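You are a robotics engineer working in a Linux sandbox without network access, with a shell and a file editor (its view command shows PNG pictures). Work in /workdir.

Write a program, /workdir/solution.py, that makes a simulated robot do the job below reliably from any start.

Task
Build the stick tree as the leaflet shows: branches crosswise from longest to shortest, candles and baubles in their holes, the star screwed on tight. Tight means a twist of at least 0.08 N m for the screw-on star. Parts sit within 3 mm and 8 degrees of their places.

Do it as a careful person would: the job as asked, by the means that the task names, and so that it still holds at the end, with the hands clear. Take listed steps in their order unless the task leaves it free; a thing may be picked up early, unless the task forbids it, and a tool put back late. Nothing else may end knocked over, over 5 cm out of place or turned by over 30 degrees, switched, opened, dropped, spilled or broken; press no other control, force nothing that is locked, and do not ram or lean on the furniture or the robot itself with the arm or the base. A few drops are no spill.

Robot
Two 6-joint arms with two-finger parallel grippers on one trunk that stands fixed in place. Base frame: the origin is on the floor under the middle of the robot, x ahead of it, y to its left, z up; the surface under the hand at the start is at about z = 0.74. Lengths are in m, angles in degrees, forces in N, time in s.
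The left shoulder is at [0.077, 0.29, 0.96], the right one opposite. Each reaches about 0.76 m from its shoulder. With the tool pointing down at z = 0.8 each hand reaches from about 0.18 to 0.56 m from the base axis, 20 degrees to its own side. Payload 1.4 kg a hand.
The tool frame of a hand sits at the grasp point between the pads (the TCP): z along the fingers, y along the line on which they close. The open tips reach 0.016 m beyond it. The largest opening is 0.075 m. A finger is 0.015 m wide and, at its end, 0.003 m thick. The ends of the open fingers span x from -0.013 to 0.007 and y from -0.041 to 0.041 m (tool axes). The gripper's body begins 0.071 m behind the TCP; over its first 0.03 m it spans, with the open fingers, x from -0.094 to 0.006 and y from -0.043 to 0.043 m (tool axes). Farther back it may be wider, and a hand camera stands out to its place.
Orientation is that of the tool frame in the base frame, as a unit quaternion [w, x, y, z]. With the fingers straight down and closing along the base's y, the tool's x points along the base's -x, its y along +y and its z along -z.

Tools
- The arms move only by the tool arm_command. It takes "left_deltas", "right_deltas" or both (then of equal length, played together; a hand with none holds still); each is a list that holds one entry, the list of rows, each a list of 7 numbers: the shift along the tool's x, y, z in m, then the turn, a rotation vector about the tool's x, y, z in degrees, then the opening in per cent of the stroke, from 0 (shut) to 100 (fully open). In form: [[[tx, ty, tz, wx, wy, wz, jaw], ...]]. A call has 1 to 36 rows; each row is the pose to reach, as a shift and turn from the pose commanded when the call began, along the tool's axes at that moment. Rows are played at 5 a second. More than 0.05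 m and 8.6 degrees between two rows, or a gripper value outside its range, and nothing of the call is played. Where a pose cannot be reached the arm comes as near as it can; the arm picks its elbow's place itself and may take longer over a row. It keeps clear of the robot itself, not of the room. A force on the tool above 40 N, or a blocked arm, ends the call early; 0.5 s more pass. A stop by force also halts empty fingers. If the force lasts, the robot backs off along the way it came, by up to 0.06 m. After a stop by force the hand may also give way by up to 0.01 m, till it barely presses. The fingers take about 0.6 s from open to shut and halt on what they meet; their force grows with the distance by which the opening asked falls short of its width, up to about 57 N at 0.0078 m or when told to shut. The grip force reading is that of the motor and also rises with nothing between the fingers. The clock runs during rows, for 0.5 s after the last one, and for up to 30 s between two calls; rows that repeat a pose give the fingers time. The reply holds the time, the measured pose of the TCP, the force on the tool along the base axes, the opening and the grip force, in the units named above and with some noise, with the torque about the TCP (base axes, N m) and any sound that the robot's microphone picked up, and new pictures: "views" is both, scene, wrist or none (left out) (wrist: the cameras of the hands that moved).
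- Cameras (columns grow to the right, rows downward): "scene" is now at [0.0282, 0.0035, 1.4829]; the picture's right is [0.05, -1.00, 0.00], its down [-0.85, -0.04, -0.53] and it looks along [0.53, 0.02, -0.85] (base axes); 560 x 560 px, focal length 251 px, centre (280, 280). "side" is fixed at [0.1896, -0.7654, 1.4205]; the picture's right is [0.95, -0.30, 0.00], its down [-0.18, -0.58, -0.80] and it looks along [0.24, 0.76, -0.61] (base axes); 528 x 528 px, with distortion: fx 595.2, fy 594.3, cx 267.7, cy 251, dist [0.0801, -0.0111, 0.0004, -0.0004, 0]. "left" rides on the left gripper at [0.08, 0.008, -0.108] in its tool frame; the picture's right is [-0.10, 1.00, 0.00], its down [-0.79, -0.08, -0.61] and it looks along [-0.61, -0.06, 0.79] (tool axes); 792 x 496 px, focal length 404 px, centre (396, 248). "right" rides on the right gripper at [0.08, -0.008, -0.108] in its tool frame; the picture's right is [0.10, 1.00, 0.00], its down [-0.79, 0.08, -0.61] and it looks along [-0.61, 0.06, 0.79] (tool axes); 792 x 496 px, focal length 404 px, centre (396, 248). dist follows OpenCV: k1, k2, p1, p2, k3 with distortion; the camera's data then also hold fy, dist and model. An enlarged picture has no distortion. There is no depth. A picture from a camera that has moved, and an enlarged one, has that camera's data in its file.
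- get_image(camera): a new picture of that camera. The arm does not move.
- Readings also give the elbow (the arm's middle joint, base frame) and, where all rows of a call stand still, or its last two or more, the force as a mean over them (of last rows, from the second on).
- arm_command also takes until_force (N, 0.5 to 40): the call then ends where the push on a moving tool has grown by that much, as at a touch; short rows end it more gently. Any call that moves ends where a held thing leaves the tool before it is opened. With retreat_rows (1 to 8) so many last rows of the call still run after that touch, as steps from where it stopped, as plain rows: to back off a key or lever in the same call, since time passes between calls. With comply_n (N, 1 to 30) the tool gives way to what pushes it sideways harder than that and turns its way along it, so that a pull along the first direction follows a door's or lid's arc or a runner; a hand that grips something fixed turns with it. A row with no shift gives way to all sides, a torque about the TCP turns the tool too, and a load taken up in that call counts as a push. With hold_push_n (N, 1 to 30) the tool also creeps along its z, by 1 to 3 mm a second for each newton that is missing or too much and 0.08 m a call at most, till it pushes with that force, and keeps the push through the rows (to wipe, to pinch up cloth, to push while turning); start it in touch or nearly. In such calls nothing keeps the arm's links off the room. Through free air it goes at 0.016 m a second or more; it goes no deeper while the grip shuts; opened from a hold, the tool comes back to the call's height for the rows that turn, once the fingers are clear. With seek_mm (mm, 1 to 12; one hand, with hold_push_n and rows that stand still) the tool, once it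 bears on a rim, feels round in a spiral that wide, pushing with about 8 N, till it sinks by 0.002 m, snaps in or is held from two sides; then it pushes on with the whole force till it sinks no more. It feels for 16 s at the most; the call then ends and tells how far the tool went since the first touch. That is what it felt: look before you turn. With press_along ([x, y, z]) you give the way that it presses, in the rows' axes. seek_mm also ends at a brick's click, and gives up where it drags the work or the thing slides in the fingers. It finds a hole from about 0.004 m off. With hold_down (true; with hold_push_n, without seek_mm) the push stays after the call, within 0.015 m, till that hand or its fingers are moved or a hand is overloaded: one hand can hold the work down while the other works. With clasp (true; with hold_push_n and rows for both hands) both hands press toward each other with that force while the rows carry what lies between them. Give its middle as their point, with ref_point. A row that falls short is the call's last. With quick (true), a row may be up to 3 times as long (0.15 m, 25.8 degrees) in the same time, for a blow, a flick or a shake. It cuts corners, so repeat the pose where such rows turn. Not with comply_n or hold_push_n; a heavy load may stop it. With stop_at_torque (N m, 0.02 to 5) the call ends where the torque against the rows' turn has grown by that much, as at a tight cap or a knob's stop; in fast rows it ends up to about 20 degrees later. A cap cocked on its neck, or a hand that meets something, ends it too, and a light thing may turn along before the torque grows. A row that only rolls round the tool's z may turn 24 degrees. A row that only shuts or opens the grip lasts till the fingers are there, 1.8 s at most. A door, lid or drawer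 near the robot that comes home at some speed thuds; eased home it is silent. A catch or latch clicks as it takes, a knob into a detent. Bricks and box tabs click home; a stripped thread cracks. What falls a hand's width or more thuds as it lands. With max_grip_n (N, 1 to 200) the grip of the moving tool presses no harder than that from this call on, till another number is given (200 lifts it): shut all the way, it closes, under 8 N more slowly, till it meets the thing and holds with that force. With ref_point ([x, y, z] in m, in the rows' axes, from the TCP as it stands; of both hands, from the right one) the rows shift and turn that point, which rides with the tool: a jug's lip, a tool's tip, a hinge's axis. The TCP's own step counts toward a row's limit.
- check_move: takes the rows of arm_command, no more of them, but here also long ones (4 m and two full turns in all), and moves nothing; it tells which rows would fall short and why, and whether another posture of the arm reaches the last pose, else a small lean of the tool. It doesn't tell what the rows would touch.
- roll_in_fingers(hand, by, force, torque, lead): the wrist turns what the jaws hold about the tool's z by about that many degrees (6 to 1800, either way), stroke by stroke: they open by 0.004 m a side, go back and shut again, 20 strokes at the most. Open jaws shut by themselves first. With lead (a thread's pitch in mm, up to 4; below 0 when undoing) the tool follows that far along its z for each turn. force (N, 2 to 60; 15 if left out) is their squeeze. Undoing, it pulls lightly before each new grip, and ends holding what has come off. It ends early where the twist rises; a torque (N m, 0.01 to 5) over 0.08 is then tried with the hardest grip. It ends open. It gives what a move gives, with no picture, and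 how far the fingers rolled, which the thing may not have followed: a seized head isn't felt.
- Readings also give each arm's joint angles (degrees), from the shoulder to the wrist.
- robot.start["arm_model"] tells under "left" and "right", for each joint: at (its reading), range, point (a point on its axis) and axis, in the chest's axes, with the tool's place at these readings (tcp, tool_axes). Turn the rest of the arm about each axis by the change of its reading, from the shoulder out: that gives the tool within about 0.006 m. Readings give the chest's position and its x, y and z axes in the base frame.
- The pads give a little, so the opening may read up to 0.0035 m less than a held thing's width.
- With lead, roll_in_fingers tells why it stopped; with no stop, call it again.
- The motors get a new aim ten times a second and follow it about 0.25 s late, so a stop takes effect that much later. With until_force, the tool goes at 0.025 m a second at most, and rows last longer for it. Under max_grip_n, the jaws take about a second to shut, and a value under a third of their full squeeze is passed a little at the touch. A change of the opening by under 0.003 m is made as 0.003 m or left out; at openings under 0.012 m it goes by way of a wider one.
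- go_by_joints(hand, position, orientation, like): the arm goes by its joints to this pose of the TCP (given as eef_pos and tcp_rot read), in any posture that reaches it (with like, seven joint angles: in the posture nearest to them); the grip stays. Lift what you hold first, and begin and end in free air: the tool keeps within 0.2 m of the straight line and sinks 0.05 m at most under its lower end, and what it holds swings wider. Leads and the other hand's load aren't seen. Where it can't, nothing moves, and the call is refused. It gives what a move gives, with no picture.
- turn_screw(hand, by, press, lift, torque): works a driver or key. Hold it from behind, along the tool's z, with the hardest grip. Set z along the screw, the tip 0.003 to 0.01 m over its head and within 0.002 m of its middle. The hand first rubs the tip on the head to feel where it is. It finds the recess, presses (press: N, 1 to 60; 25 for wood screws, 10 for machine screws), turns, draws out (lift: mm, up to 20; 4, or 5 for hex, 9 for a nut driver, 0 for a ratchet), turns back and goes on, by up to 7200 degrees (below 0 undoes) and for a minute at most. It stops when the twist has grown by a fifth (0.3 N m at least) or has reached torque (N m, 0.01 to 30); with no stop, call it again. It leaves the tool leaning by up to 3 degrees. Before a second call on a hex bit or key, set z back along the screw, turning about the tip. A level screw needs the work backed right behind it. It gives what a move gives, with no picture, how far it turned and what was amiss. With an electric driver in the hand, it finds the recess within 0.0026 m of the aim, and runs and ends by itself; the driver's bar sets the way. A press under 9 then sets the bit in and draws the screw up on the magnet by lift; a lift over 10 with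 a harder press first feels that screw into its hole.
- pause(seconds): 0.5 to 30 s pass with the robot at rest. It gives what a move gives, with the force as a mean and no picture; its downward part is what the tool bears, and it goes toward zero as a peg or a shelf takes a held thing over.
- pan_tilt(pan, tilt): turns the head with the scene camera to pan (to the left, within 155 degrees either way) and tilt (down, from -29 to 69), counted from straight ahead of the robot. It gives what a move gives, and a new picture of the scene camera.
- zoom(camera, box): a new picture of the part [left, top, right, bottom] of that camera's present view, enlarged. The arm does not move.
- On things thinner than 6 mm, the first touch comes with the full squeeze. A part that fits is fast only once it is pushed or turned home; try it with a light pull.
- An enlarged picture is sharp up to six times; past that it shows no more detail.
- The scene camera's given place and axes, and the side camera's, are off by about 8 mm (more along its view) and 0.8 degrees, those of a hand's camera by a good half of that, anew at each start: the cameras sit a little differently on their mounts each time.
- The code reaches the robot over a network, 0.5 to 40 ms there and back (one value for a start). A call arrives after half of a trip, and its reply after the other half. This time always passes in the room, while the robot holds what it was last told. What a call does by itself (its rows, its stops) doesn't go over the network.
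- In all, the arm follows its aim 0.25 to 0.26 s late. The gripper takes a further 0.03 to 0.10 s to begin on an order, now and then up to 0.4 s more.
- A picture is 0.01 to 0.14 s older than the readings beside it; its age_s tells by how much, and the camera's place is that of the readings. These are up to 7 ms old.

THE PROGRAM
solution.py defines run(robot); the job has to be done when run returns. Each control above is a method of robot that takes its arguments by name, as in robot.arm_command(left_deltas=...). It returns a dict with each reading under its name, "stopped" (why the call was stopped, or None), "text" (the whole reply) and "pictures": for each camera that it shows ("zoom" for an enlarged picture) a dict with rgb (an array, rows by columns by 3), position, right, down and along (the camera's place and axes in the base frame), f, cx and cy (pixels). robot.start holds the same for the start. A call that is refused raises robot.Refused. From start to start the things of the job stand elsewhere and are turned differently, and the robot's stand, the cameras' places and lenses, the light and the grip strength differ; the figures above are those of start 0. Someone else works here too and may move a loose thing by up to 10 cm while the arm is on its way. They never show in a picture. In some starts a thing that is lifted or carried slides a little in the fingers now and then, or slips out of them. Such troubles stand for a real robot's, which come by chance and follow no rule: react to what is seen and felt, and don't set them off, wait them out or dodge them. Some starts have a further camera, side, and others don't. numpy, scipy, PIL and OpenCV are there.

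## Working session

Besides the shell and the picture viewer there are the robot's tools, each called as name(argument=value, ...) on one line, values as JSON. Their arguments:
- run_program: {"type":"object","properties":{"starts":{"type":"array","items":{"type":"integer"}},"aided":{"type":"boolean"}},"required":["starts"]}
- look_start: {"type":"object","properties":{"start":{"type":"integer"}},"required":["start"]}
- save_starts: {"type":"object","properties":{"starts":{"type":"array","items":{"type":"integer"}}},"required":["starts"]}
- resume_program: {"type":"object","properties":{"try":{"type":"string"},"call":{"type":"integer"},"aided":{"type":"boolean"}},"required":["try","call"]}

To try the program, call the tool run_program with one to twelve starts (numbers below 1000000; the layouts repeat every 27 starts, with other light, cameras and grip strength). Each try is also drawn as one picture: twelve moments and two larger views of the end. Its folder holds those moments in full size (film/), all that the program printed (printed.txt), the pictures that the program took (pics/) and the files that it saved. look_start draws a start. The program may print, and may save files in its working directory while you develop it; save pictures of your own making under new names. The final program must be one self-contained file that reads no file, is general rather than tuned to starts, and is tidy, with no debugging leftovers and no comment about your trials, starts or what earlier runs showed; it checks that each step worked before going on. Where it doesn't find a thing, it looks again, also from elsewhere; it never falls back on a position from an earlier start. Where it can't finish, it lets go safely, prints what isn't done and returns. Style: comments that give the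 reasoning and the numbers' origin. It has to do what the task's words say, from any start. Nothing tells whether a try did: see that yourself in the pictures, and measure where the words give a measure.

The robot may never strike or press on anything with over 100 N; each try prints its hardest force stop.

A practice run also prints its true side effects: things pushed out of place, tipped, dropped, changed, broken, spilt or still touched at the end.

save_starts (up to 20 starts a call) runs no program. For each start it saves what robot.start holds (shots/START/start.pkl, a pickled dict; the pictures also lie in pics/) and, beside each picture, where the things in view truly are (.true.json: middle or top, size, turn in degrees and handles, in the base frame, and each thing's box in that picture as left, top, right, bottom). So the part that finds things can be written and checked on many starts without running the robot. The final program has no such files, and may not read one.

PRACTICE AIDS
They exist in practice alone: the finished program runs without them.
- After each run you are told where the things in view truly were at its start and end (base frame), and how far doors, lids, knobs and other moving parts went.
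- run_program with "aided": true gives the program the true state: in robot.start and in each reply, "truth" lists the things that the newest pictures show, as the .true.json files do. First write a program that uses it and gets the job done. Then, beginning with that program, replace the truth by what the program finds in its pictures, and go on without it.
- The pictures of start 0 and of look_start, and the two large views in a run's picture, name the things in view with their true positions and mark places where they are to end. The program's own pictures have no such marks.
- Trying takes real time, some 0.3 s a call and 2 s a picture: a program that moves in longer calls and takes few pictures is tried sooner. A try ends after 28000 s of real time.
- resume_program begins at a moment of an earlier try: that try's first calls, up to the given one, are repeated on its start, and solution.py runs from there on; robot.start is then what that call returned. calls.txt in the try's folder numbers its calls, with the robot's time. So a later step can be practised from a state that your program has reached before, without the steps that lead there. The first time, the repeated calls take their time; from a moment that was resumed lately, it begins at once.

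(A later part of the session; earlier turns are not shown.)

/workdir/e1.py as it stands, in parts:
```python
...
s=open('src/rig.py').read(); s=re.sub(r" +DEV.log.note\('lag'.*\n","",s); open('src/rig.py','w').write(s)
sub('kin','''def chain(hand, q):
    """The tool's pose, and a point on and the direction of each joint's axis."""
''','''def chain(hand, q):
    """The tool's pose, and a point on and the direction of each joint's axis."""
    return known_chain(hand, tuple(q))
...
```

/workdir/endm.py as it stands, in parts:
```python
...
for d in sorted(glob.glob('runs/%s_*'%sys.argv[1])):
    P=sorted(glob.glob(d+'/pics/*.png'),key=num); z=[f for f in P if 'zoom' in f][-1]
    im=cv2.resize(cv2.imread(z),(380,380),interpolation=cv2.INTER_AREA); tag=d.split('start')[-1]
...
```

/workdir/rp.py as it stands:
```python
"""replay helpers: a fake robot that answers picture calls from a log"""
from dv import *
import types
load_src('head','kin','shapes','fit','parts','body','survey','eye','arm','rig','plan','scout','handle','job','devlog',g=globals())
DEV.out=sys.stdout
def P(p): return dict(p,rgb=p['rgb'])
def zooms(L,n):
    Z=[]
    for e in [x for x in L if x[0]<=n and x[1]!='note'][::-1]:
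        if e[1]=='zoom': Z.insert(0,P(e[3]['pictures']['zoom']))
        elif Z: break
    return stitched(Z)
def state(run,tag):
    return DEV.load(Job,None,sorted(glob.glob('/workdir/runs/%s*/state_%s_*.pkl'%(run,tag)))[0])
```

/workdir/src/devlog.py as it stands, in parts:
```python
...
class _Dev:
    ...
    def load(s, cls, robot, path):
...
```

View /workdir/tmp/a.png

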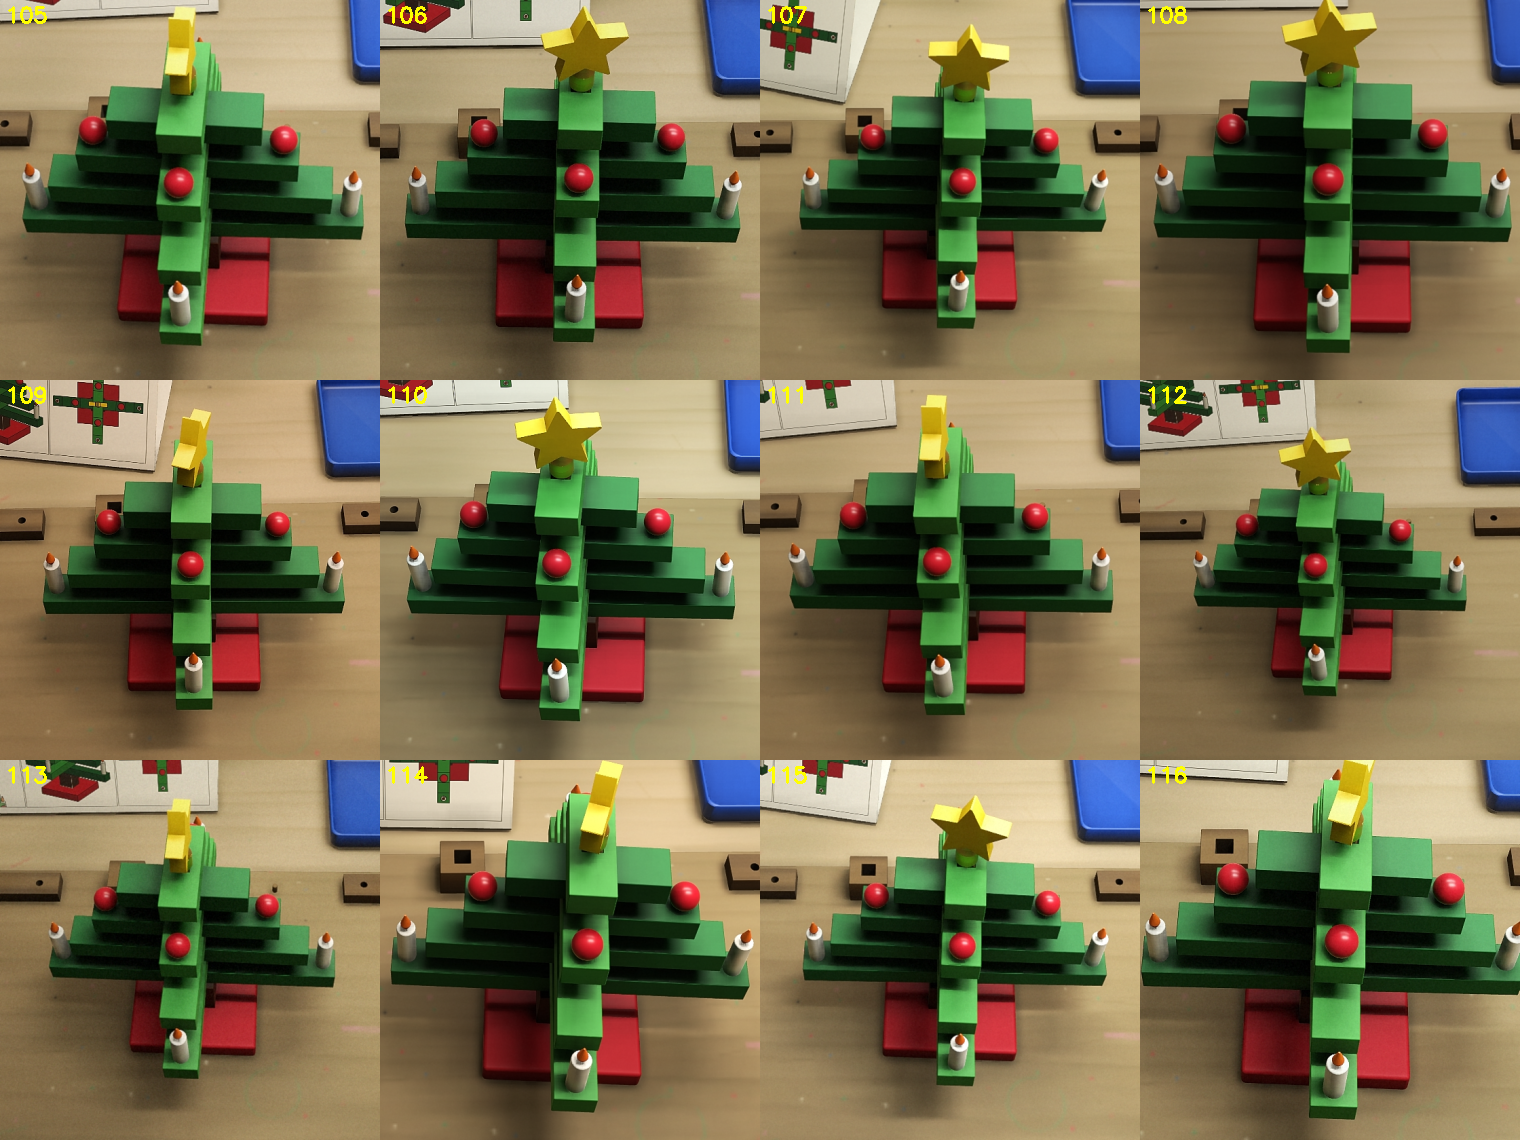

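View /workdir/tmp/b.png

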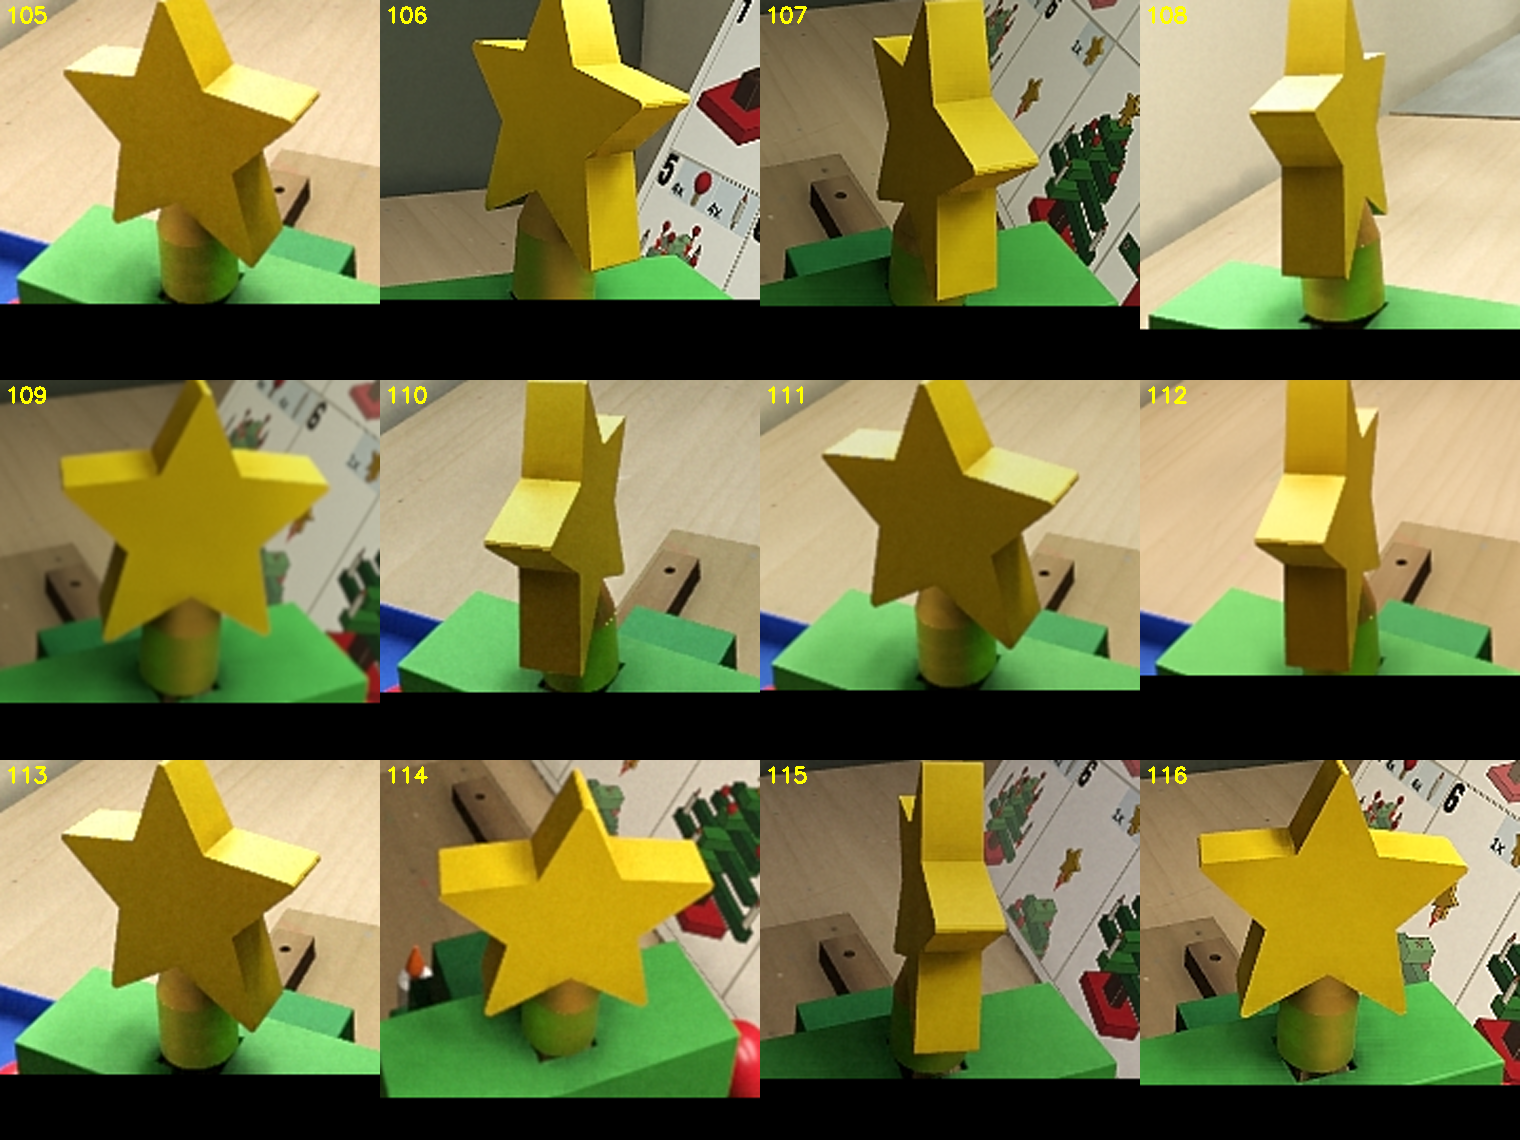

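```bash
cd /workdir && cat > endf.py <<'E'
"""endf.py RUN... : the hand pictures after the last zoom -> tmp/a.png"""
import sys,glob,os,cv2,numpy as np
def num(f): return int(os.path.basename(f).split('_')[0])
rows=[]
for d in sys.argv[1:]:
    P=sorted(glob.glob('runs/'+d+'/pics/*.png'),key=num); z=[f for f in P if 'zoom' in f][-1]
    ims=[cv2.resize(cv2.imread(f)[::-1,::-1],(396,248),interpolation=cv2.INTER_AREA) for f in P if num(f)>num(z)][1:5]
    while len(ims)<4: ims.append(np.zeros((248,396,3),np.uint8))
    cv2.putText(ims[0],d[-3:],(5,22),0,0.7,(0,255,255),2); rows.append(np.hstack(ims))
cv2.imwrite('tmp/a.png',np.vstack(rows))
E
python endf.py 033_start107 033_start112 033_start115; export OMP_NUM_THREADS=1; cat > t131.py <<'E'
import glob,pickle,numpy as np,re,sys
def hd(T): return np.degrees(np.arctan2(T[1,0],T[0,0]))
for d in sorted(glob.glob('runs/03[012]_*')):
    a=glob.glob(d+'/state_n18_*.pkl'); e=glob.glob(d+'/state_end_*.pkl')
    if not a or not e: continue
    a=sorted(a,key=lambda f:int(f.split('_')[-1][:-4]))
    S=[pickle.load(open(f,'rb')) for f in (a[0],e[0])]
    y=[(hd([t for t in s['built'] if t[0]=='star'][0][1])-hd(s['foot'][1])) for s in S]
    txt=open(d+'/dev.txt').read(); st=re.findall(r'stroke (\d+) height (\S+)',txt)
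    print(d[5:],'after first quarter %.0f end %.0f diff %.0f'%(y[0]%360,y[1]%360,(y[0]-y[1])%360),'strokes',st[0],st[-1])
E
python t131.py
```

```text
030_start33 after first quarter 241 end 325 diff 276 strokes ('1', '5.59') ('24', '-0.33')
030_start34 after first quarter 166 end 253 diff 274 strokes ('1', '5.47') ('24', '0.12')
030_start35 after first quarter 255 end 340 diff 275 strokes ('1', '5.59') ('24', '-0.29')
030_start40 after first quarter 273 end 356 diff 277 strokes ('1', '5.44') ('24', '-0.42')
030_start41 after first quarter 196 end 282 diff 274 strokes ('1', '5.74') ('25', '-0.05')
030_start42 after first quarter 212 end 297 diff 275 strokes ('1', '5.73') ('24', '0.10')
030_start48 after first quarter 167 end 251 diff 275 strokes ('1', '5.93') ('24', '0.14')
030_start49 after first quarter 194 end 280 diff 274 strokes ('1', '6.31') ('24', '-0.06')
030_start53 after first quarter 181 end 265 diff 276 strokes ('1', '5.76') ('24', '-0.36')
030_start54 after first quarter 180 end 266 diff 275 strokes ('1', '5.73') ('24', '0.05')
030_start57 after first quarter 195 end 282 diff 273 strokes ('1', '5.80') ('24', '-0.13')
031_start39 after first quarter 257 end 344 diff 273 strokes ('1', '5.51') ('24', '-0.32')
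031_start45 after first quarter 256 end 342 diff 273 strokes ('1', '5.23') ('24', '-0.42')
031_start55 after first quarter 184 end 273 diff 271 strokes ('1', '5.74') ('24', '0.04')
031_start58 after first quarter 195 end 284 diff 272 strokes ('1', '6.06') ('24', '-0.06')
031_start59 after first quarter 273 end 360 diff 273 strokes ('1', '6.07') ('24', '-0.12')
031_start63 after first quarter 240 end 328 diff 272 strokes ('1', '5.66') ('24', '-0.36')
031_start67 after first quarter 257 end 344 diff 273 strokes ('1', '5.59') ('24', '0.04')
031_start73 after first quarter 256 end 343 diff 273 strokes ('1', '5.65') ('24', '-0.00')
031_start75 after first quarter 257 end 344 diff 273 strokes ('1', '5.65') ('24', '-0.09')
031_start78 after first quarter 273 end 359 diff 274 strokes ('1', '5.56') ('24', '-0.26')
032_start101 after first quarter 196 end 281 diff 275 strokes ('1', '6.09') ('24', '-0.07')
032_start80 after first quarter 181 end 267 diff 274 strokes ('1', '5.93') ('24', '-0.13')
032_start86 after first quarter 273 end 356 diff 277 strokes ('1', '5.63') ('24', '-0.26')
032_start87 after first quarter 182 end 267 diff 275 strokes ('1', '6.00') ('24', '-0.06')
032_start88 after first quarter 169 end 254 diff 275 strokes ('1', '5.66') ('24', '0.13')
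032_start92 after first quarter 198 end 283 diff 275 strokes ('1', '5.72') ('24', '0.20')
```

View /workdir/tmp/a.png

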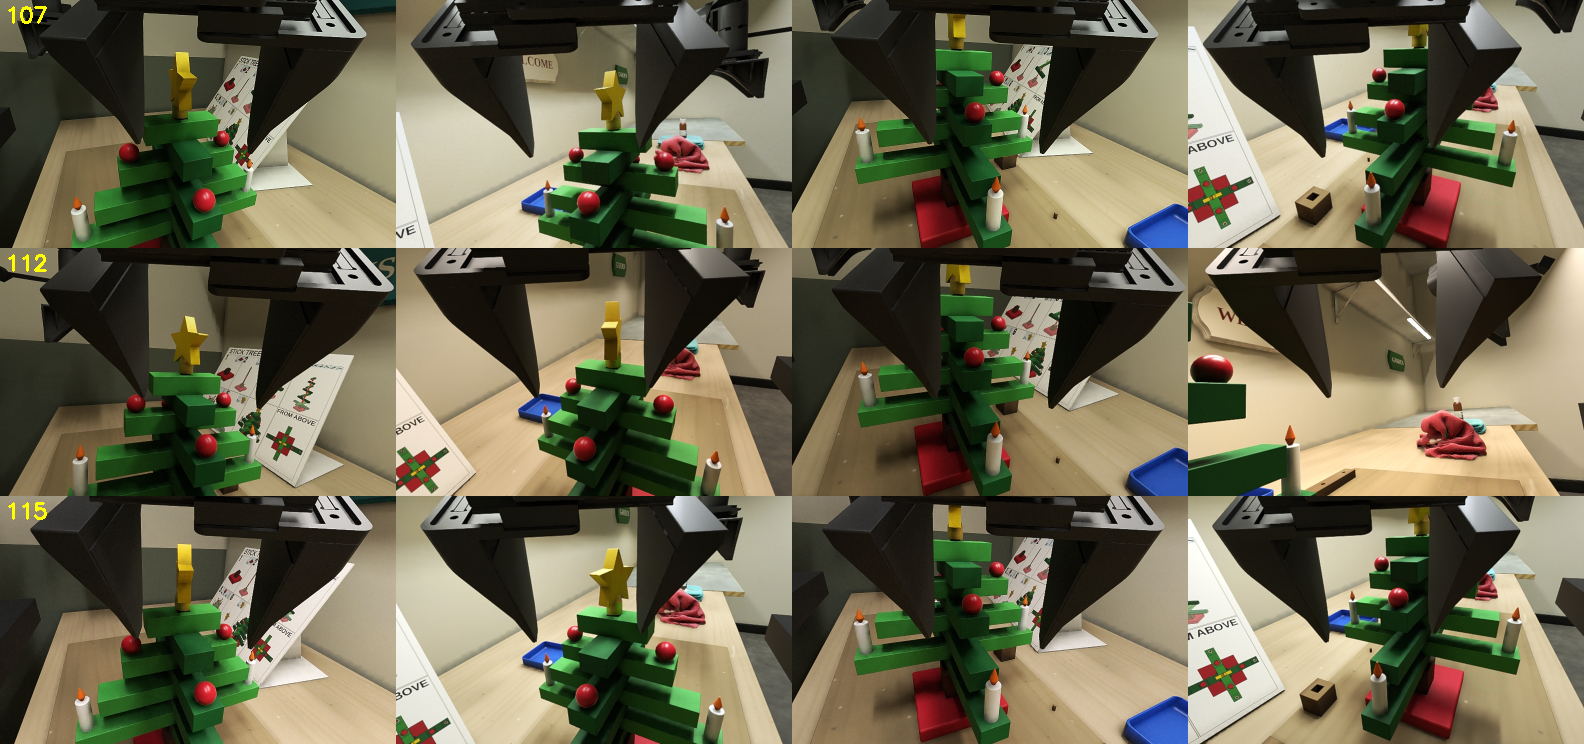

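```bash
cd /workdir && cat src/plan.py; python - <<'E'
import glob,cv2,numpy as np,os
def num(f): return int(os.path.basename(f).split('_')[0])
P=sorted(glob.glob('runs/00[1-5]_*/pics/*zoom.png'))
print(P[:12]); print([f for f in os.listdir('tmp') if 'leaf' in f], os.listdir('pics')[:20])
E
```

```text
# ---------------------------------------------------------------- choosing how to hold a part

STAND_OFF = 0.045  # a hand comes in and leaves over this length
PADS = np.array([0, 0, 0.008])  # the middle of the pads, in the tool's frame
MEASURED = 2.0  # a hold that has been measured may be this much tighter than one that is only planned


class Hold:
    """The tool's pose T in a part's frame: turned by R, with the part's point `at` at `contact` between the pads."""

    def __init__(self, R, at, contact, width, cost, steady=True):
        self.T, self.width, self.cost, self.steady = pose(R, np.subtract(at, R @ contact)), width, cost, steady


def down_to(R, at, floor, up):
    """Where `at` lies between the pads when the fingertips are 3 mm above `floor`, measured along `up`."""
    lowest = (FINGER[:, :3] * (1, 0, 1) @ (R.T @ up) - FINGER[:, 3]).min()
    return R.T @ up * (np.dot(at, up) - floor - 0.003 + lowest)


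def all_holds(name):
    """The holds for a part. Fingers that lean by some 40 degrees reach both the table and the tree, and their
    camera sees the hole, so other leans cost more; those near 90 are for setting up a part that lies."""
    if name == "rod":
        for pitch, height in itertools.product((55, 65, 75, 85, 95, 110), (0.075, 0.1, 0.125)):
            for flip in (0, 180) if pitch > 80 else (0,):
                yield Hold(tool_axes(0, pitch) @ rot_z(flip), height * UP, (-0.002, 0, 0.004 if pitch < 70 else 0.011),
                           ROD_WIDTH, abs(pitch - 55) / 30 + 10 * height)
    elif name == "candle":
        for pitch, height in itertools.product((0, 15, 30, 40, 50, 56, 62, 70, 80, 90, 110), (0.036, 0.045)):
            for flip in (0, 180) if pitch > 80 else (0,):
                deep = 0.007 if pitch < 60 and height < 0.04 else 0.012
                yield Hold(tool_axes(0, pitch) @ rot_z(flip), height * UP, (-0.002, 0, deep),
                           CANDLE_WIDTH, (abs(pitch - 40) / 25) ** 1.5 + 100 * (height - 0.036))
        # One that lies awkwardly is taken with the fingertips' corners, or end to end, and laid down afresh.
        for lean, end in itertools.product((0, 20, 35, 50), (1, -1)):
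            yield Hold(tool_axes(0, 90 + end * lean) @ rot_z(90 - 90 * end), FLAME_TOP / 2 * UP, (0.0015, 0, 0.0137), CANDLE_WIDTH, 6)
        yield Hold(rot([np.pi / 2, 0, 0]), FLAME_TOP / 2 * UP, (0.0015, 0, 0.0127), FLAME_TOP, 9, False)
    elif name == "bauble":
        middle, width, corner = BALL_CENTRE * UP, 2 * BALL_RADIUS, (0.0005, 0, 0.012)
        for pitch, roll in itertools.product((-48, -30, -15, 0, 15, 30, 40, 50, 60, 70, 85, 100, 115, 128), (0, 20, -20, 40, -40)):
            cost = (abs(pitch - 40) / 35) ** 1.5 + abs(roll) / 15
            for flip in (0, 180) if 65 < pitch < 110 and not roll else (0,):
                yield Hold(tool_axes(0, pitch) @ rot_z(roll + flip), middle, (-0.0015, 0, 0.0105 if pitch < 55 else 0.0115), width, cost)
            if 15 < pitch < 70 and not roll:  # a ball that sits on a rack leaves room only for the fingertips' corners
                yield Hold(tool_axes(0, pitch), middle, corner, width, cost + 1)
            if pitch < 0 and abs(roll) < 30:  # under the robot's stand the pads reach just past its middle
                yield Hold(tool_axes(0, pitch) @ rot_z(roll), middle, (0.0045, 0, 0.0125), width, cost + 2)
        # Behind the tree the hand has to lean out sideways. Up to 42 degrees the stem passes the lower fingertip.
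        for pitch, roll in itertools.product((25, 33, 40), (60, -60, 75, -75, 90, -90)):
            yield Hold(tool_axes(0, pitch) @ rot_z(roll), middle, corner, width, 2.5)
    elif name == "star":
        # It is taken across two tips. Only the level pair serves on the tree; the others are for moving it.
        pitches = 30, 40, 50, 60, 70, 80, 90, 105, 120, 135, 143, 150
        for pitch, turn, flip in itertools.product(pitches, (0, 72, -72, 144, -144), (0, 180)):
            about = rot([0, np.radians(turn), 0])
            R = about @ tool_axes(90, pitch) @ rot_z(flip)
            at = STAR_CENTRE * UP + about[:, 2] * STAR_OUTER * math.sin(math.pi / 10)
            up = R.T @ (0, -1, 0)
            x = -0.002 - 0.005 * up[0]  # toward the fingertip's lower corner
            z = (down_to(R, at, -STAR_THICKNESS / 2, R @ up) @ up - x * up[0]) / up[2]
            if z < 0.016:
                yield Hold(R, at, (x, 0, z), STAR_SPAN, abs(pitch - 70) / 30 + 2 * (turn != 0))
    else:
        # It is held off its middle, as the gripper's body has to pass the rod. It may lie on its side, or so
        # close to the board's edge that only its upper half can be taken.
        ways = ((0, BRANCH_WIDTH, BRANCH_HEIGHT / 2, 0), (0, BRANCH_WIDTH, BRANCH_HEIGHT / 2 - BOARD_HEIGHT + 0.001, 1.5),
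                (90, BRANCH_HEIGHT, BRANCH_WIDTH / 2, 3), (-90, BRANCH_HEIGHT, BRANCH_WIDTH / 2, 3))
        offs = [off for off in (-0.06, -0.025, 0, 0.012, 0.022, 0.035, 0.05, 0.062, 0.075, 0.088) if abs(off) < SHAPES[name].length / 2 - 0.012]
        for pitch, off, (roll, width, down, cost) in itertools.product((-30, -15, 0, 15, 22, 28, 35, 42, 50), offs, ways):
            turn = rot([np.radians(roll), 0, 0])
            R, at = turn @ tool_axes(0, pitch), np.array([-off, 0, 0])
            contact = down_to(R, at, -down, turn[:, 2]) + R.T @ (0.006 * math.sin(np.radians(pitch)), 0, 0)
            yield Hold(R, at, contact, width, cost + abs(pitch - 38) / 30 + 15 * abs(off - 0.03))
        # Beside the robot's body the hand has to lean sideways. It then holds by the edges, which will do for
        # moving the branch away. The fingertips reach `deep` beyond its top edge.
        leans = np.radians((8, -8, 15, -15, 22, -22, 28, -28))
        for pitch, off, lean, deep in itertools.product((0, 15, 30), offs[1:7], leans, (0.0055, 0.0085)):
            turn, s, c = rot([lean, 0, 0]), abs(math.sin(lean)), math.cos(lean)
            R, at, edge = turn @ tool_axes(0, pitch), np.array([-off, 0, 0]), (BRANCH_HEIGHT * c - BRANCH_WIDTH * s) / 2
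            yield Hold(R, at, down_to(R, at, edge - deep - 0.003, turn[:, 2]), BRANCH_WIDTH * c + BRANCH_HEIGHT * s,
                       2 + 6 * s + 0.01 / deep + 30 * abs(off), False)


@lru_cache(maxsize=None)
def holds(name):
    """The holds in which the part stays clear of the gripper's body, cheapest first."""
    body = PALM["left"], FINGER[FINGER[:, 2] < -0.04] * (1, 0, 1, 1)
    solids = Solids([part(name, np.eye(4))])
    return sorted((h for h in all_holds(name) if solids.gap(moved_beads(h.T, np.vstack(body))) > 0.008),
                  key=lambda h: h.cost)


@lru_cache(maxsize=None)
def twins(name, seated=False):
    """The turns that leave a part as it is. A star that is being seated may face any way."""
    step = 90 if name == "rod" else 5 if name == "candle" and seated else 15 if name in ("candle", "bauble") or seated and name == "star" else 180
    return [pose(rot_z(a)) for a in range(0, 360, step)]


def way_out(tool):
    """Halfway between up and back along the fingers, and parallel to the pads."""
    way = UP - tool[:3, 2]
    return unit(way - tool[:3, 1] * (way @ tool[:3, 1]))


def stand_off(tool, length=STAND_OFF):
    return shifted(tool, length * way_out(tool))


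class Reach:
    """An arm at a spot: the part's pose T, how far each finger stands off it when open, and what that costs."""

    def __init__(self, arm, hold, spot, T, play, cost):
        self.arm, self.hold, self.T, self.play, self.cost = arm, hold, T, play, cost
        self.lift, self.swing = spot.lift, spot.swing
        self.opening = min(FULL_OPENING, hold.width + 2 * max(play, 0.0018))  # the least step of the jaws is 3 mm

    def tools(self):
        """Poses that the tool passes through there."""
        tool = self.T @ self.hold.T
        return ([stand_off(tool)] + [shifted(tool, h * UP) for h in np.arange(0, self.lift + 0.03, 0.02)] +
                [self.T @ pose(rot_z(-a)) @ self.hold.T for a in range(15, self.swing + 1, 15)])


def tightness(solids, beads, tool):
    """Below 1 where there is room: the fingertips need 1.3 mm, and what is farther from them more, up to 10 mm."""
    need = np.minimum(0.0008 + 0.035 * np.linalg.norm(beads[:, :3] - tool[:3, 3], axis=1), 0.01)
    return float((need / np.maximum(solids.gaps(beads), 1e-6)).max())


class Spot:
    """Where a hand is to take or leave a part: at one of `poses`, held `lift` higher on the way, and turned
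    there clockwise by `swing` degrees."""

    def __init__(self, name, poses, lift, solids, seated=False, swing=0):
        self.name, self.lift, self.solids, self.seated, self.swing, self.known = name, lift, solids, seated, swing, {}
        self.poses = [(T @ turn, i) for i, T in enumerate(poses) for turn in twins(name, seated)
                      if not lift or solids["left"].gap(moved_beads(shifted(T @ turn, lift * UP), SHAPES[name].beads)) > 0.001]

    def reach(self, arm, hold):
        if (arm, hold) not in self.known:
            self.known[arm, hold] = self.cheapest(arm, hold)
        return self.known[arm, hold]

    def cheapest(self, arm, hold, tightest=1.0):
        """The best way for an arm to come here with a hold and to leave again, or None. Later poses cost more."""
        options, solids, best = [], self.solids[arm.hand], None
        eye = arm.mount[:3, 3]
        # A stem within 30 degrees of the hand's line of sight is hidden by its ball, and can't be aimed.
        if self.seated and (not hold.steady or self.name == "bauble" and hold.T[2, :3] @ unit(eye - PADS) > 0.866):
            return None
        for T, rank in self.poses:
            tool = T @ hold.T
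            qs = [arm.solve(tool) if tool[2, 2] < 0.2 else None]
            if arm.room(qs[0]) > 3:
                qs += [arm.solve(stand_off(tool)), arm.solve(shifted(tool, self.lift * UP))]
                qs += [arm.solve(T @ pose(rot_z(-a)) @ hold.T) for a in range(30, self.swing + 1, 30)]
                room = min(map(arm.room, qs))
                # With the elbow nearly straight or the wrist bent far to a side, small moves need large turns.
                if room > 3:
                    clumsy = (28 / elbow_bend(qs[0])) ** 2 + 0.3 / math.cos(max(abs(qs[0][4]), abs(qs[-1][4]))) ** 2
                    options.append((6 / room + 2 * max(0, 4 - room) + clumsy + 0.5 * rank, T, tool, qs))
        for cost, T, tool, qs in sorted(options, key=lambda o: o[0]):
            blind = solids.gap(specks(np.linspace(apply(tool, PADS), apply(stand_off(tool), eye), 16)[2:])) < 0.004
            cost, whole = cost + 4 * blind, None
            for play in (0.0006, 0.002, 0.004, 0.008):
                carried = hand_beads(arm.hand, min(FULL_OPENING, hold.width + 2 * play))
                tight = tightness(solids, moved_beads(tool, carried), tool)
                if tight > tightest or best and cost + 0.25 + 3 * max(tight, whole or 0) ** 2 > best.cost - 0.1:
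                    break
                whole = whole or max(tightness(solids, arm.beads(q, carried), arm.tool(q))
                                     for q in qs + [(qs[0] + qs[1]) / 2, (qs[0] + qs[2]) / 2])
                total = cost + 0.002 / max(play, 0.001) + 3 * max(tight, whole) ** 2
                if whole < tightest and (best is None or total < best.cost):
                    best = Reach(arm, hold, self, T, play, total)
        return best


def best_move(arms, *spots, limit=20.0):
    """The cheapest arm and hold that serve at all the spots: its cost and a Reach for each spot, or None."""
    best = None
    for hold, arm in itertools.product(holds(spots[0].name), arms):
        cost, found = hold.cost, []
        for spot in spots:
            # No spot costs less than 0.7, which saves trying most holds.
            reach = spot.reach(arm, hold) if cost + 0.7 * (len(spots) - len(found)) < limit else None
            if reach is None:
                break
            found.append(reach)
            cost += reach.cost
        if len(found) == len(spots) and cost < limit:
            best, limit = (cost, *found), cost
    return best
[]
[] []
```

```bash
cd /workdir; python - <<'E'
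import glob,cv2,numpy as np,os
def num(f): return int(os.path.basename(f).split('_')[0])
best=[]
for d in ('runs/033_start115','runs/033_start108'):
  for f in sorted(glob.glob(d+'/pics/*.png'),key=num)[::2]:
    im=cv2.imread(f,cv2.IMREAD_REDUCED_COLOR_4); h=cv2.cvtColor(im,cv2.COLOR_BGR2HSV)
    g=cv2.cvtColor(im,cv2.COLOR_BGR2GRAY); e=abs(cv2.Laplacian(g,cv2.CV_32F))>40
    best.append((((h[...,1]<45)&(h[...,2]>120)&e).sum(),f))
best.sort(reverse=True); print(best[:8])
ims=[cv2.imread(f) for _,f in best[:8:2]]
ims=[cv2.copyMakeBorder(i[::-1,::-1] if i.shape[1]==792 else i,0,560-i.shape[0],0,792-i.shape[1],0) for i in ims]
cv2.imwrite('tmp/a.png',np.vstack([np.hstack(ims[:2]),np.hstack(ims[2:])]))
E
```

```text
[(np.int64(1797), 'runs/033_start115/pics/432_left.png'), (np.int64(1740), 'runs/033_start108/pics/459_left.png'), (np.int64(1734), 'runs/033_start108/pics/491_left.png'), (np.int64(1654), 'runs/033_start115/pics/470_left.png'), (np.int64(1534), 'runs/033_start115/pics/243_left.png'), (np.int64(1482), 'runs/033_start108/pics/119_left.png'), (np.int64(1440), 'runs/033_start108/pics/379_left.png'), (np.int64(1389), 'runs/033_start115/pics/072_right.png')]
```

View /workdir/tmp/a.png

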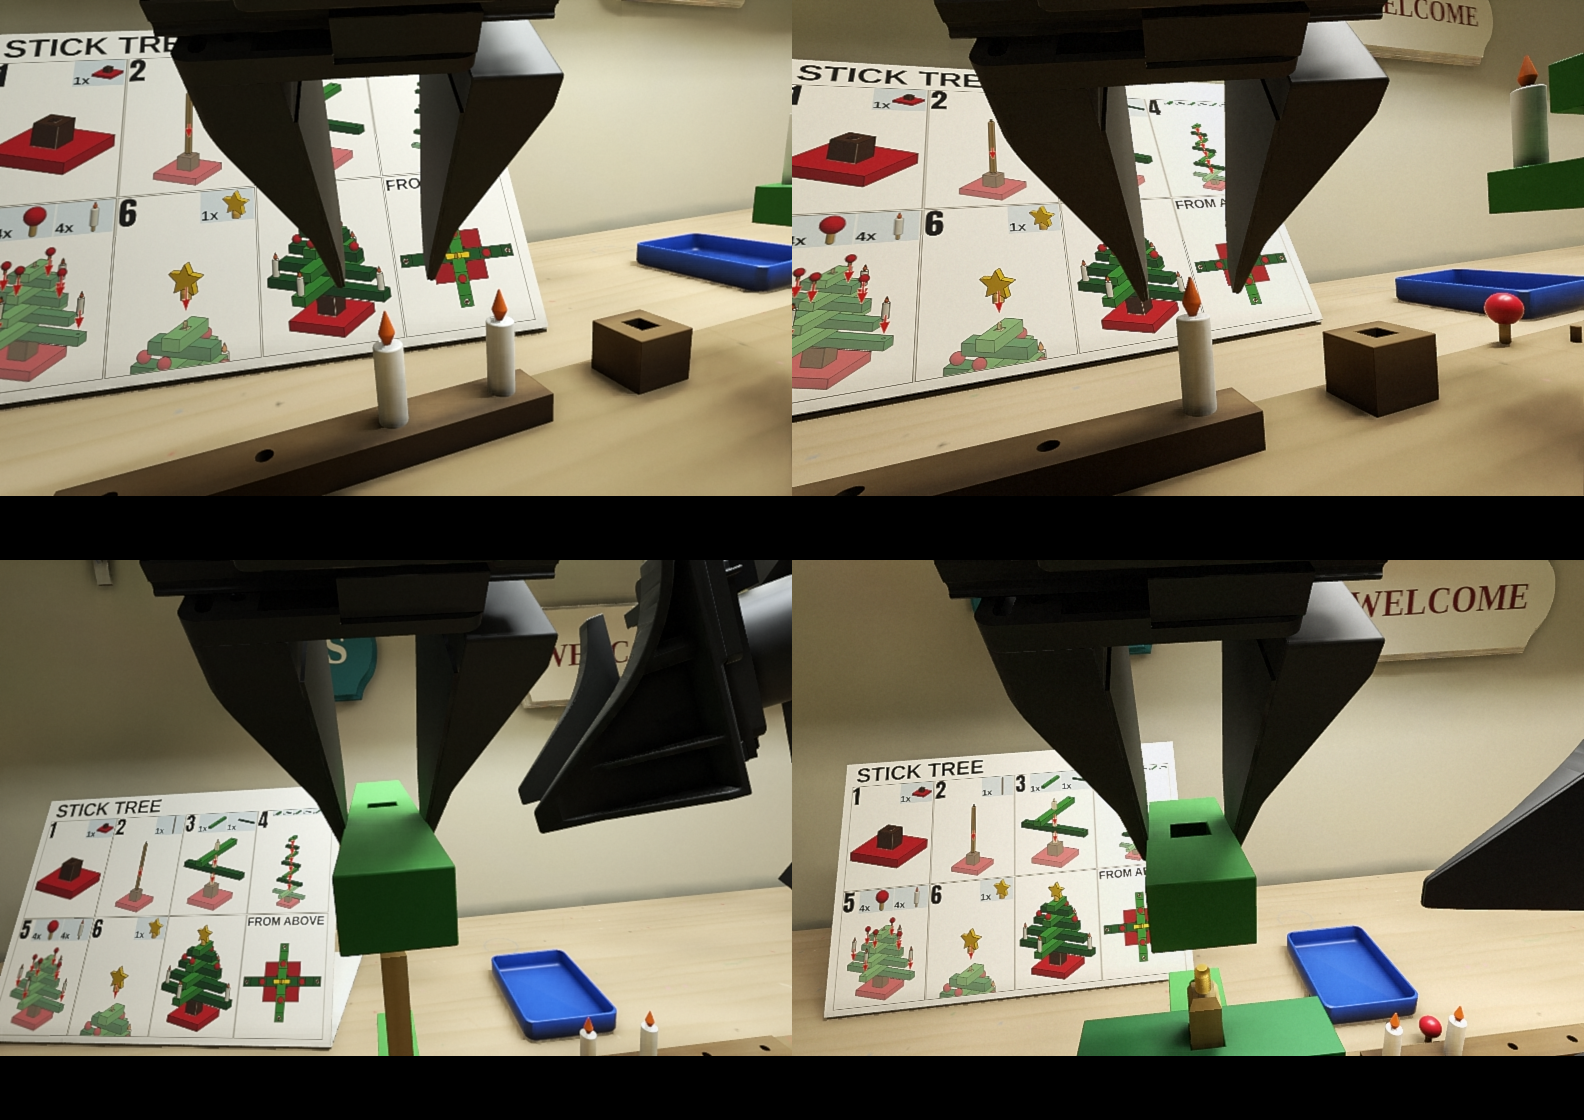

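```bash
cd /workdir; cat sim3.py; cat sim2.py; ls runs/0{29,30,31,32}_*/state_n17_*.pkl | wc -l
```

```text
"""sim3.py TAG RUN... : dry planner from saved states"""
from sim2 import *
def dry_state(run,tag):
    job=DEV.load(Dry,types.SimpleNamespace(Refused=KeyError),sorted(glob.glob('/workdir/runs/%s/state_%s_*.pkl'%(run,tag)))[0]); job.notes=[]; [job.bench.keep_up(t) for t in job.bench.loose]; return job
if __name__=='__main__':
  DEV.out=io.StringIO()
  for run in sys.argv[2:]:
    job=dry_state(run,sys.argv[1]); t0=time.time()
    try:
        while job.empty_seats():
            name=job.empty_seats()[0].name
            if not any(t.name==name for t in job.bench.loose): job.notes.append('none'); job.take_in(job.empty_seats()[0],part(name,np.eye(4)),job.empty_seats()[0].pose(job.bench.foot)); continue
            job.make_room(); job.fill(*job.fetch(job.empty_seats(name)))
        res='ok'
    except Trouble as t: res='FAIL %s'%t
    print(run,res,' '.join(job.notes),'%.0f s'%(time.time()-t0),flush=True)
"""offline: the planning logic alone, on the saved layouts"""
from rp import *
import time, io
def layout(s,rng):
    T={}
    for c in ('scene','left','right','side'):
        try: d=json.load(open(f'shots/{s}/pics/000_{c}.true.json'))
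        except: continue
        for t in d['things']: T[(t['name'],tuple(t['centre']))]=t
    T=list(T.values()); rod=[t for t in T if 'rod' in t['name']][0]
    F=pose(None,np.array([*rod['centre'][:2],0.749])-[0.125,0.075,0]); b=Bench(F); b.room.append(leaflet_card(F@{**pickle.load(open('tmp/cards.pkl','rb')),23:pose(None,(.25,.2,-.009)),25:pose(None,(.24,.2,-.009))}[s%27]))
    b.loose.append(part('rod',b.fixed[0].T.copy()))
    for i in (0,1,6,7): b.loose.append(part('candle',b.rack_holes()[i][1]))
    for t in T:
        c=np.array(t['centre'])
        if 'branch' in t['name']:
            k=int(np.argmin(abs(np.array(BRANCH_LENGTHS)-t['size'][0]))); R=rot_z(t['yaw'])
            if t['tilt']>1: R=max((R@rot(np.radians(t['tilt'])*np.array([np.cos(a),np.sin(a),0])) for a in np.radians(np.arange(0,360,3))),key=lambda R:Solids([b.fixed[3],b.room[0]]).gap(moved_beads(pose(R,c),SHAPES['branch %d'%(k+1)].beads)))
            b.loose.append(part('branch %d'%(k+1),pose(R,c)))
        if 'bauble' in t['name']:
            R,h=resting('bauble') if t['tilt']>30 else (np.eye(3),0)
            R=rot_z(rng.uniform(0,360))@R; p=c-R[:,2]*0.0155; p[2]=b.floor(c)+h
            b.loose.append(part('bauble',pose(R,p)))
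    for name in b.missing(KIT): b.loose.append(scatter(b,name,rng,name=='bauble'))
    return b
def scatter(b,name,rng,stand=False,near=None):
    while True:
        R,h=(np.eye(3),0) if stand else resting(name)
        R=rot_z(rng.uniform(0,360))@R
        p=b.frame[:3,3]+(rng.uniform(-.17,.18),rng.uniform(-.4,.4),0) if near is None else near+(*rng.uniform(-.07,.07,2),0)
        p[2]=b.floor(p)+h
        t=part(name,pose(R,p-R@SHAPES[name].bounds[0]*(1,1,0))); B=moved_beads(t.T,t.shape.beads)
        if len({b.floor(x) for x in B[:,:3]})==1 and 0.23<p[0]<0.58 and Solids([x for x in b.things() if x.name!='board']).gap(B)>0.01: return t
class Dry(Job):
    def __init__(s,start,bench):
        s.robot=types.SimpleNamespace(start=start,Refused=KeyError); Job.__init__(s,s.robot); s.bench=bench; s.notes=[]
    def pick(s,thing,reach):
        s.bench.loose.remove(thing); reach.arm.held=thing; reach.arm.grip=inv(reach.hold.T); reach.arm.opening=reach.hold.width-0.001
    def put_down(s,arm,T,rack):
        t=arm.held; r=s.resting_spot(t,T,rack).cheapest(arm,s.present_hold(arm),MEASURED); assert r
        arm.held=None; t.T=r.T if not rack else pose(r.T[:3,:3],T[:3,3]); t.T=pose(t.T[:3,:3],T[:3,3]); s.bench.loose.append(t); s.notes.append('mv:'+t.name.replace('branch ','b')+('R' if rack else ''))
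    def fill(s,arm,seat):
        r=s.spot_of(seat,s.solids()).cheapest(arm,s.present_hold(arm),MEASURED); assert r
        if r.cost>4: s.notes.append('%d:%.0f'%(s.seats.index(seat),r.cost))
        t,arm.held=arm.held,None; s.take_in(seat,t,seat.pose(s.bench.foot))
def dry(s,seed,mess=0):
    rng=np.random.default_rng(seed); job=Dry(pickle.load(open(f'shots/{s}/start.pkl','rb')),layout(s,rng)); t0=time.time(); worst=0
    try:
        while job.empty_seats():
            t1=time.time(); name=job.empty_seats()[0].name
            if rng.random()<mess and name!='rod':
                t=[t for t in job.bench.loose if t.name==name][0]; job.bench.loose.remove(t)
                job.bench.loose.append(scatter(job.bench,name,rng,near=t.p.copy())); job.notes.append('!'+name.replace('branch ','b'))
            job.make_room(); job.fill(*job.fetch(job.empty_seats(name))); worst=max(worst,time.time()-t1)
        res='ok'
    except Trouble as t:
        res='FAIL %s %s'%(t,[(x.p-job.bench.foot.p).round(3).tolist()+[round(heading(x.T[:,2] if x.T[2,2]<.8 else x.T[:,0]))] for x in job.bench.loose if x.name==name]); pickle.dump((s,job.bench.frame,[(x.name,x.T) for x in job.bench.loose],[x.thing is not None for x in job.seats]),open('tmp/fail_%d_%d.pkl'%(s,seed),'wb'))
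    print(s,job.bench.foot.p[:2].round(2),res,' '.join(job.notes),'%.0f s (%.0f)'%(time.time()-t0,worst),flush=True)
if __name__=='__main__':
    DEV.out=io.StringIO()
    for s in eval(sys.argv[1]): dry(s,s+int(sys.argv[2]),float(sys.argv[3]))
def failed(s,seed):
    s,frame,loose,filled=pickle.load(open('tmp/fail_%d_%d.pkl'%(s,seed),'rb'))
    job=Dry(pickle.load(open(f'shots/{s}/start.pkl','rb')),Bench(frame)); job.bench.loose=[part(n,T) for n,T in loose]
    for seat,f in zip(job.seats,filled):
        if f: job.take_in(seat,part(seat.name,seat.pose(job.bench.foot)),seat.pose(job.bench.foot))
    return job
def desc(tool):
    z=tool[:3,2]; return 'az%4.0f p%3.0f ytilt%3.0f'%(wrap(heading(tool[:3,1])-90),np.degrees(np.arccos(-z[2]))*(-1 if tool[2,0]>0.01 else 1),np.degrees(np.arcsin(tool[2,1])))
def why(job,spot,n=6):
    """least tight options, with the bead that is tightest"""
    R=[]
    for hold in holds(spot.name):
        for arm in job.arms.values():
            for T,rank in spot.poses:
                tool=T@hold.T
                if tool[2,2]>0.2: continue
                qs=[arm.solve(x) for x in (tool,stand_off(tool),shifted(tool,spot.lift*UP))]; room=min(map(arm.room,qs))
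                if room<-2: continue
                carried=hand_beads(arm.hand,hold.width+0.0012); worst=None
                    B=arm.beads(q,carried); t=arm.tool(q); need=np.minimum(0.0008+0.035*np.linalg.norm(B[:,:3]-t[:3,3],axis=1),0.01); g=spot.solids[arm.hand].gaps(B); i=np.argmin(g/need)
                    if worst is None or g[i]/need[i]<worst[0]: worst=(g[i]/need[i],k,g[i],(apply(inv(t),B[i,:3])*1000).round(),B[i,:3].round(3))
                R.append((min(worst[0],room/6),arm.hand,desc(tool),'room %.0f'%room,'hc %.1f rank %d'%(hold.cost,rank),(hold.T[:3,3]*1000).round(),'g/need %.2f at%d gap %.4f'%worst[:3],worst[3],worst[4],np.degrees(qs[int(np.argmin([arm.room(q) for q in qs]))]).round()))
    for r in sorted(R,key=lambda r:-r[0])[:n]: print('  ',*r[1:])
39
```

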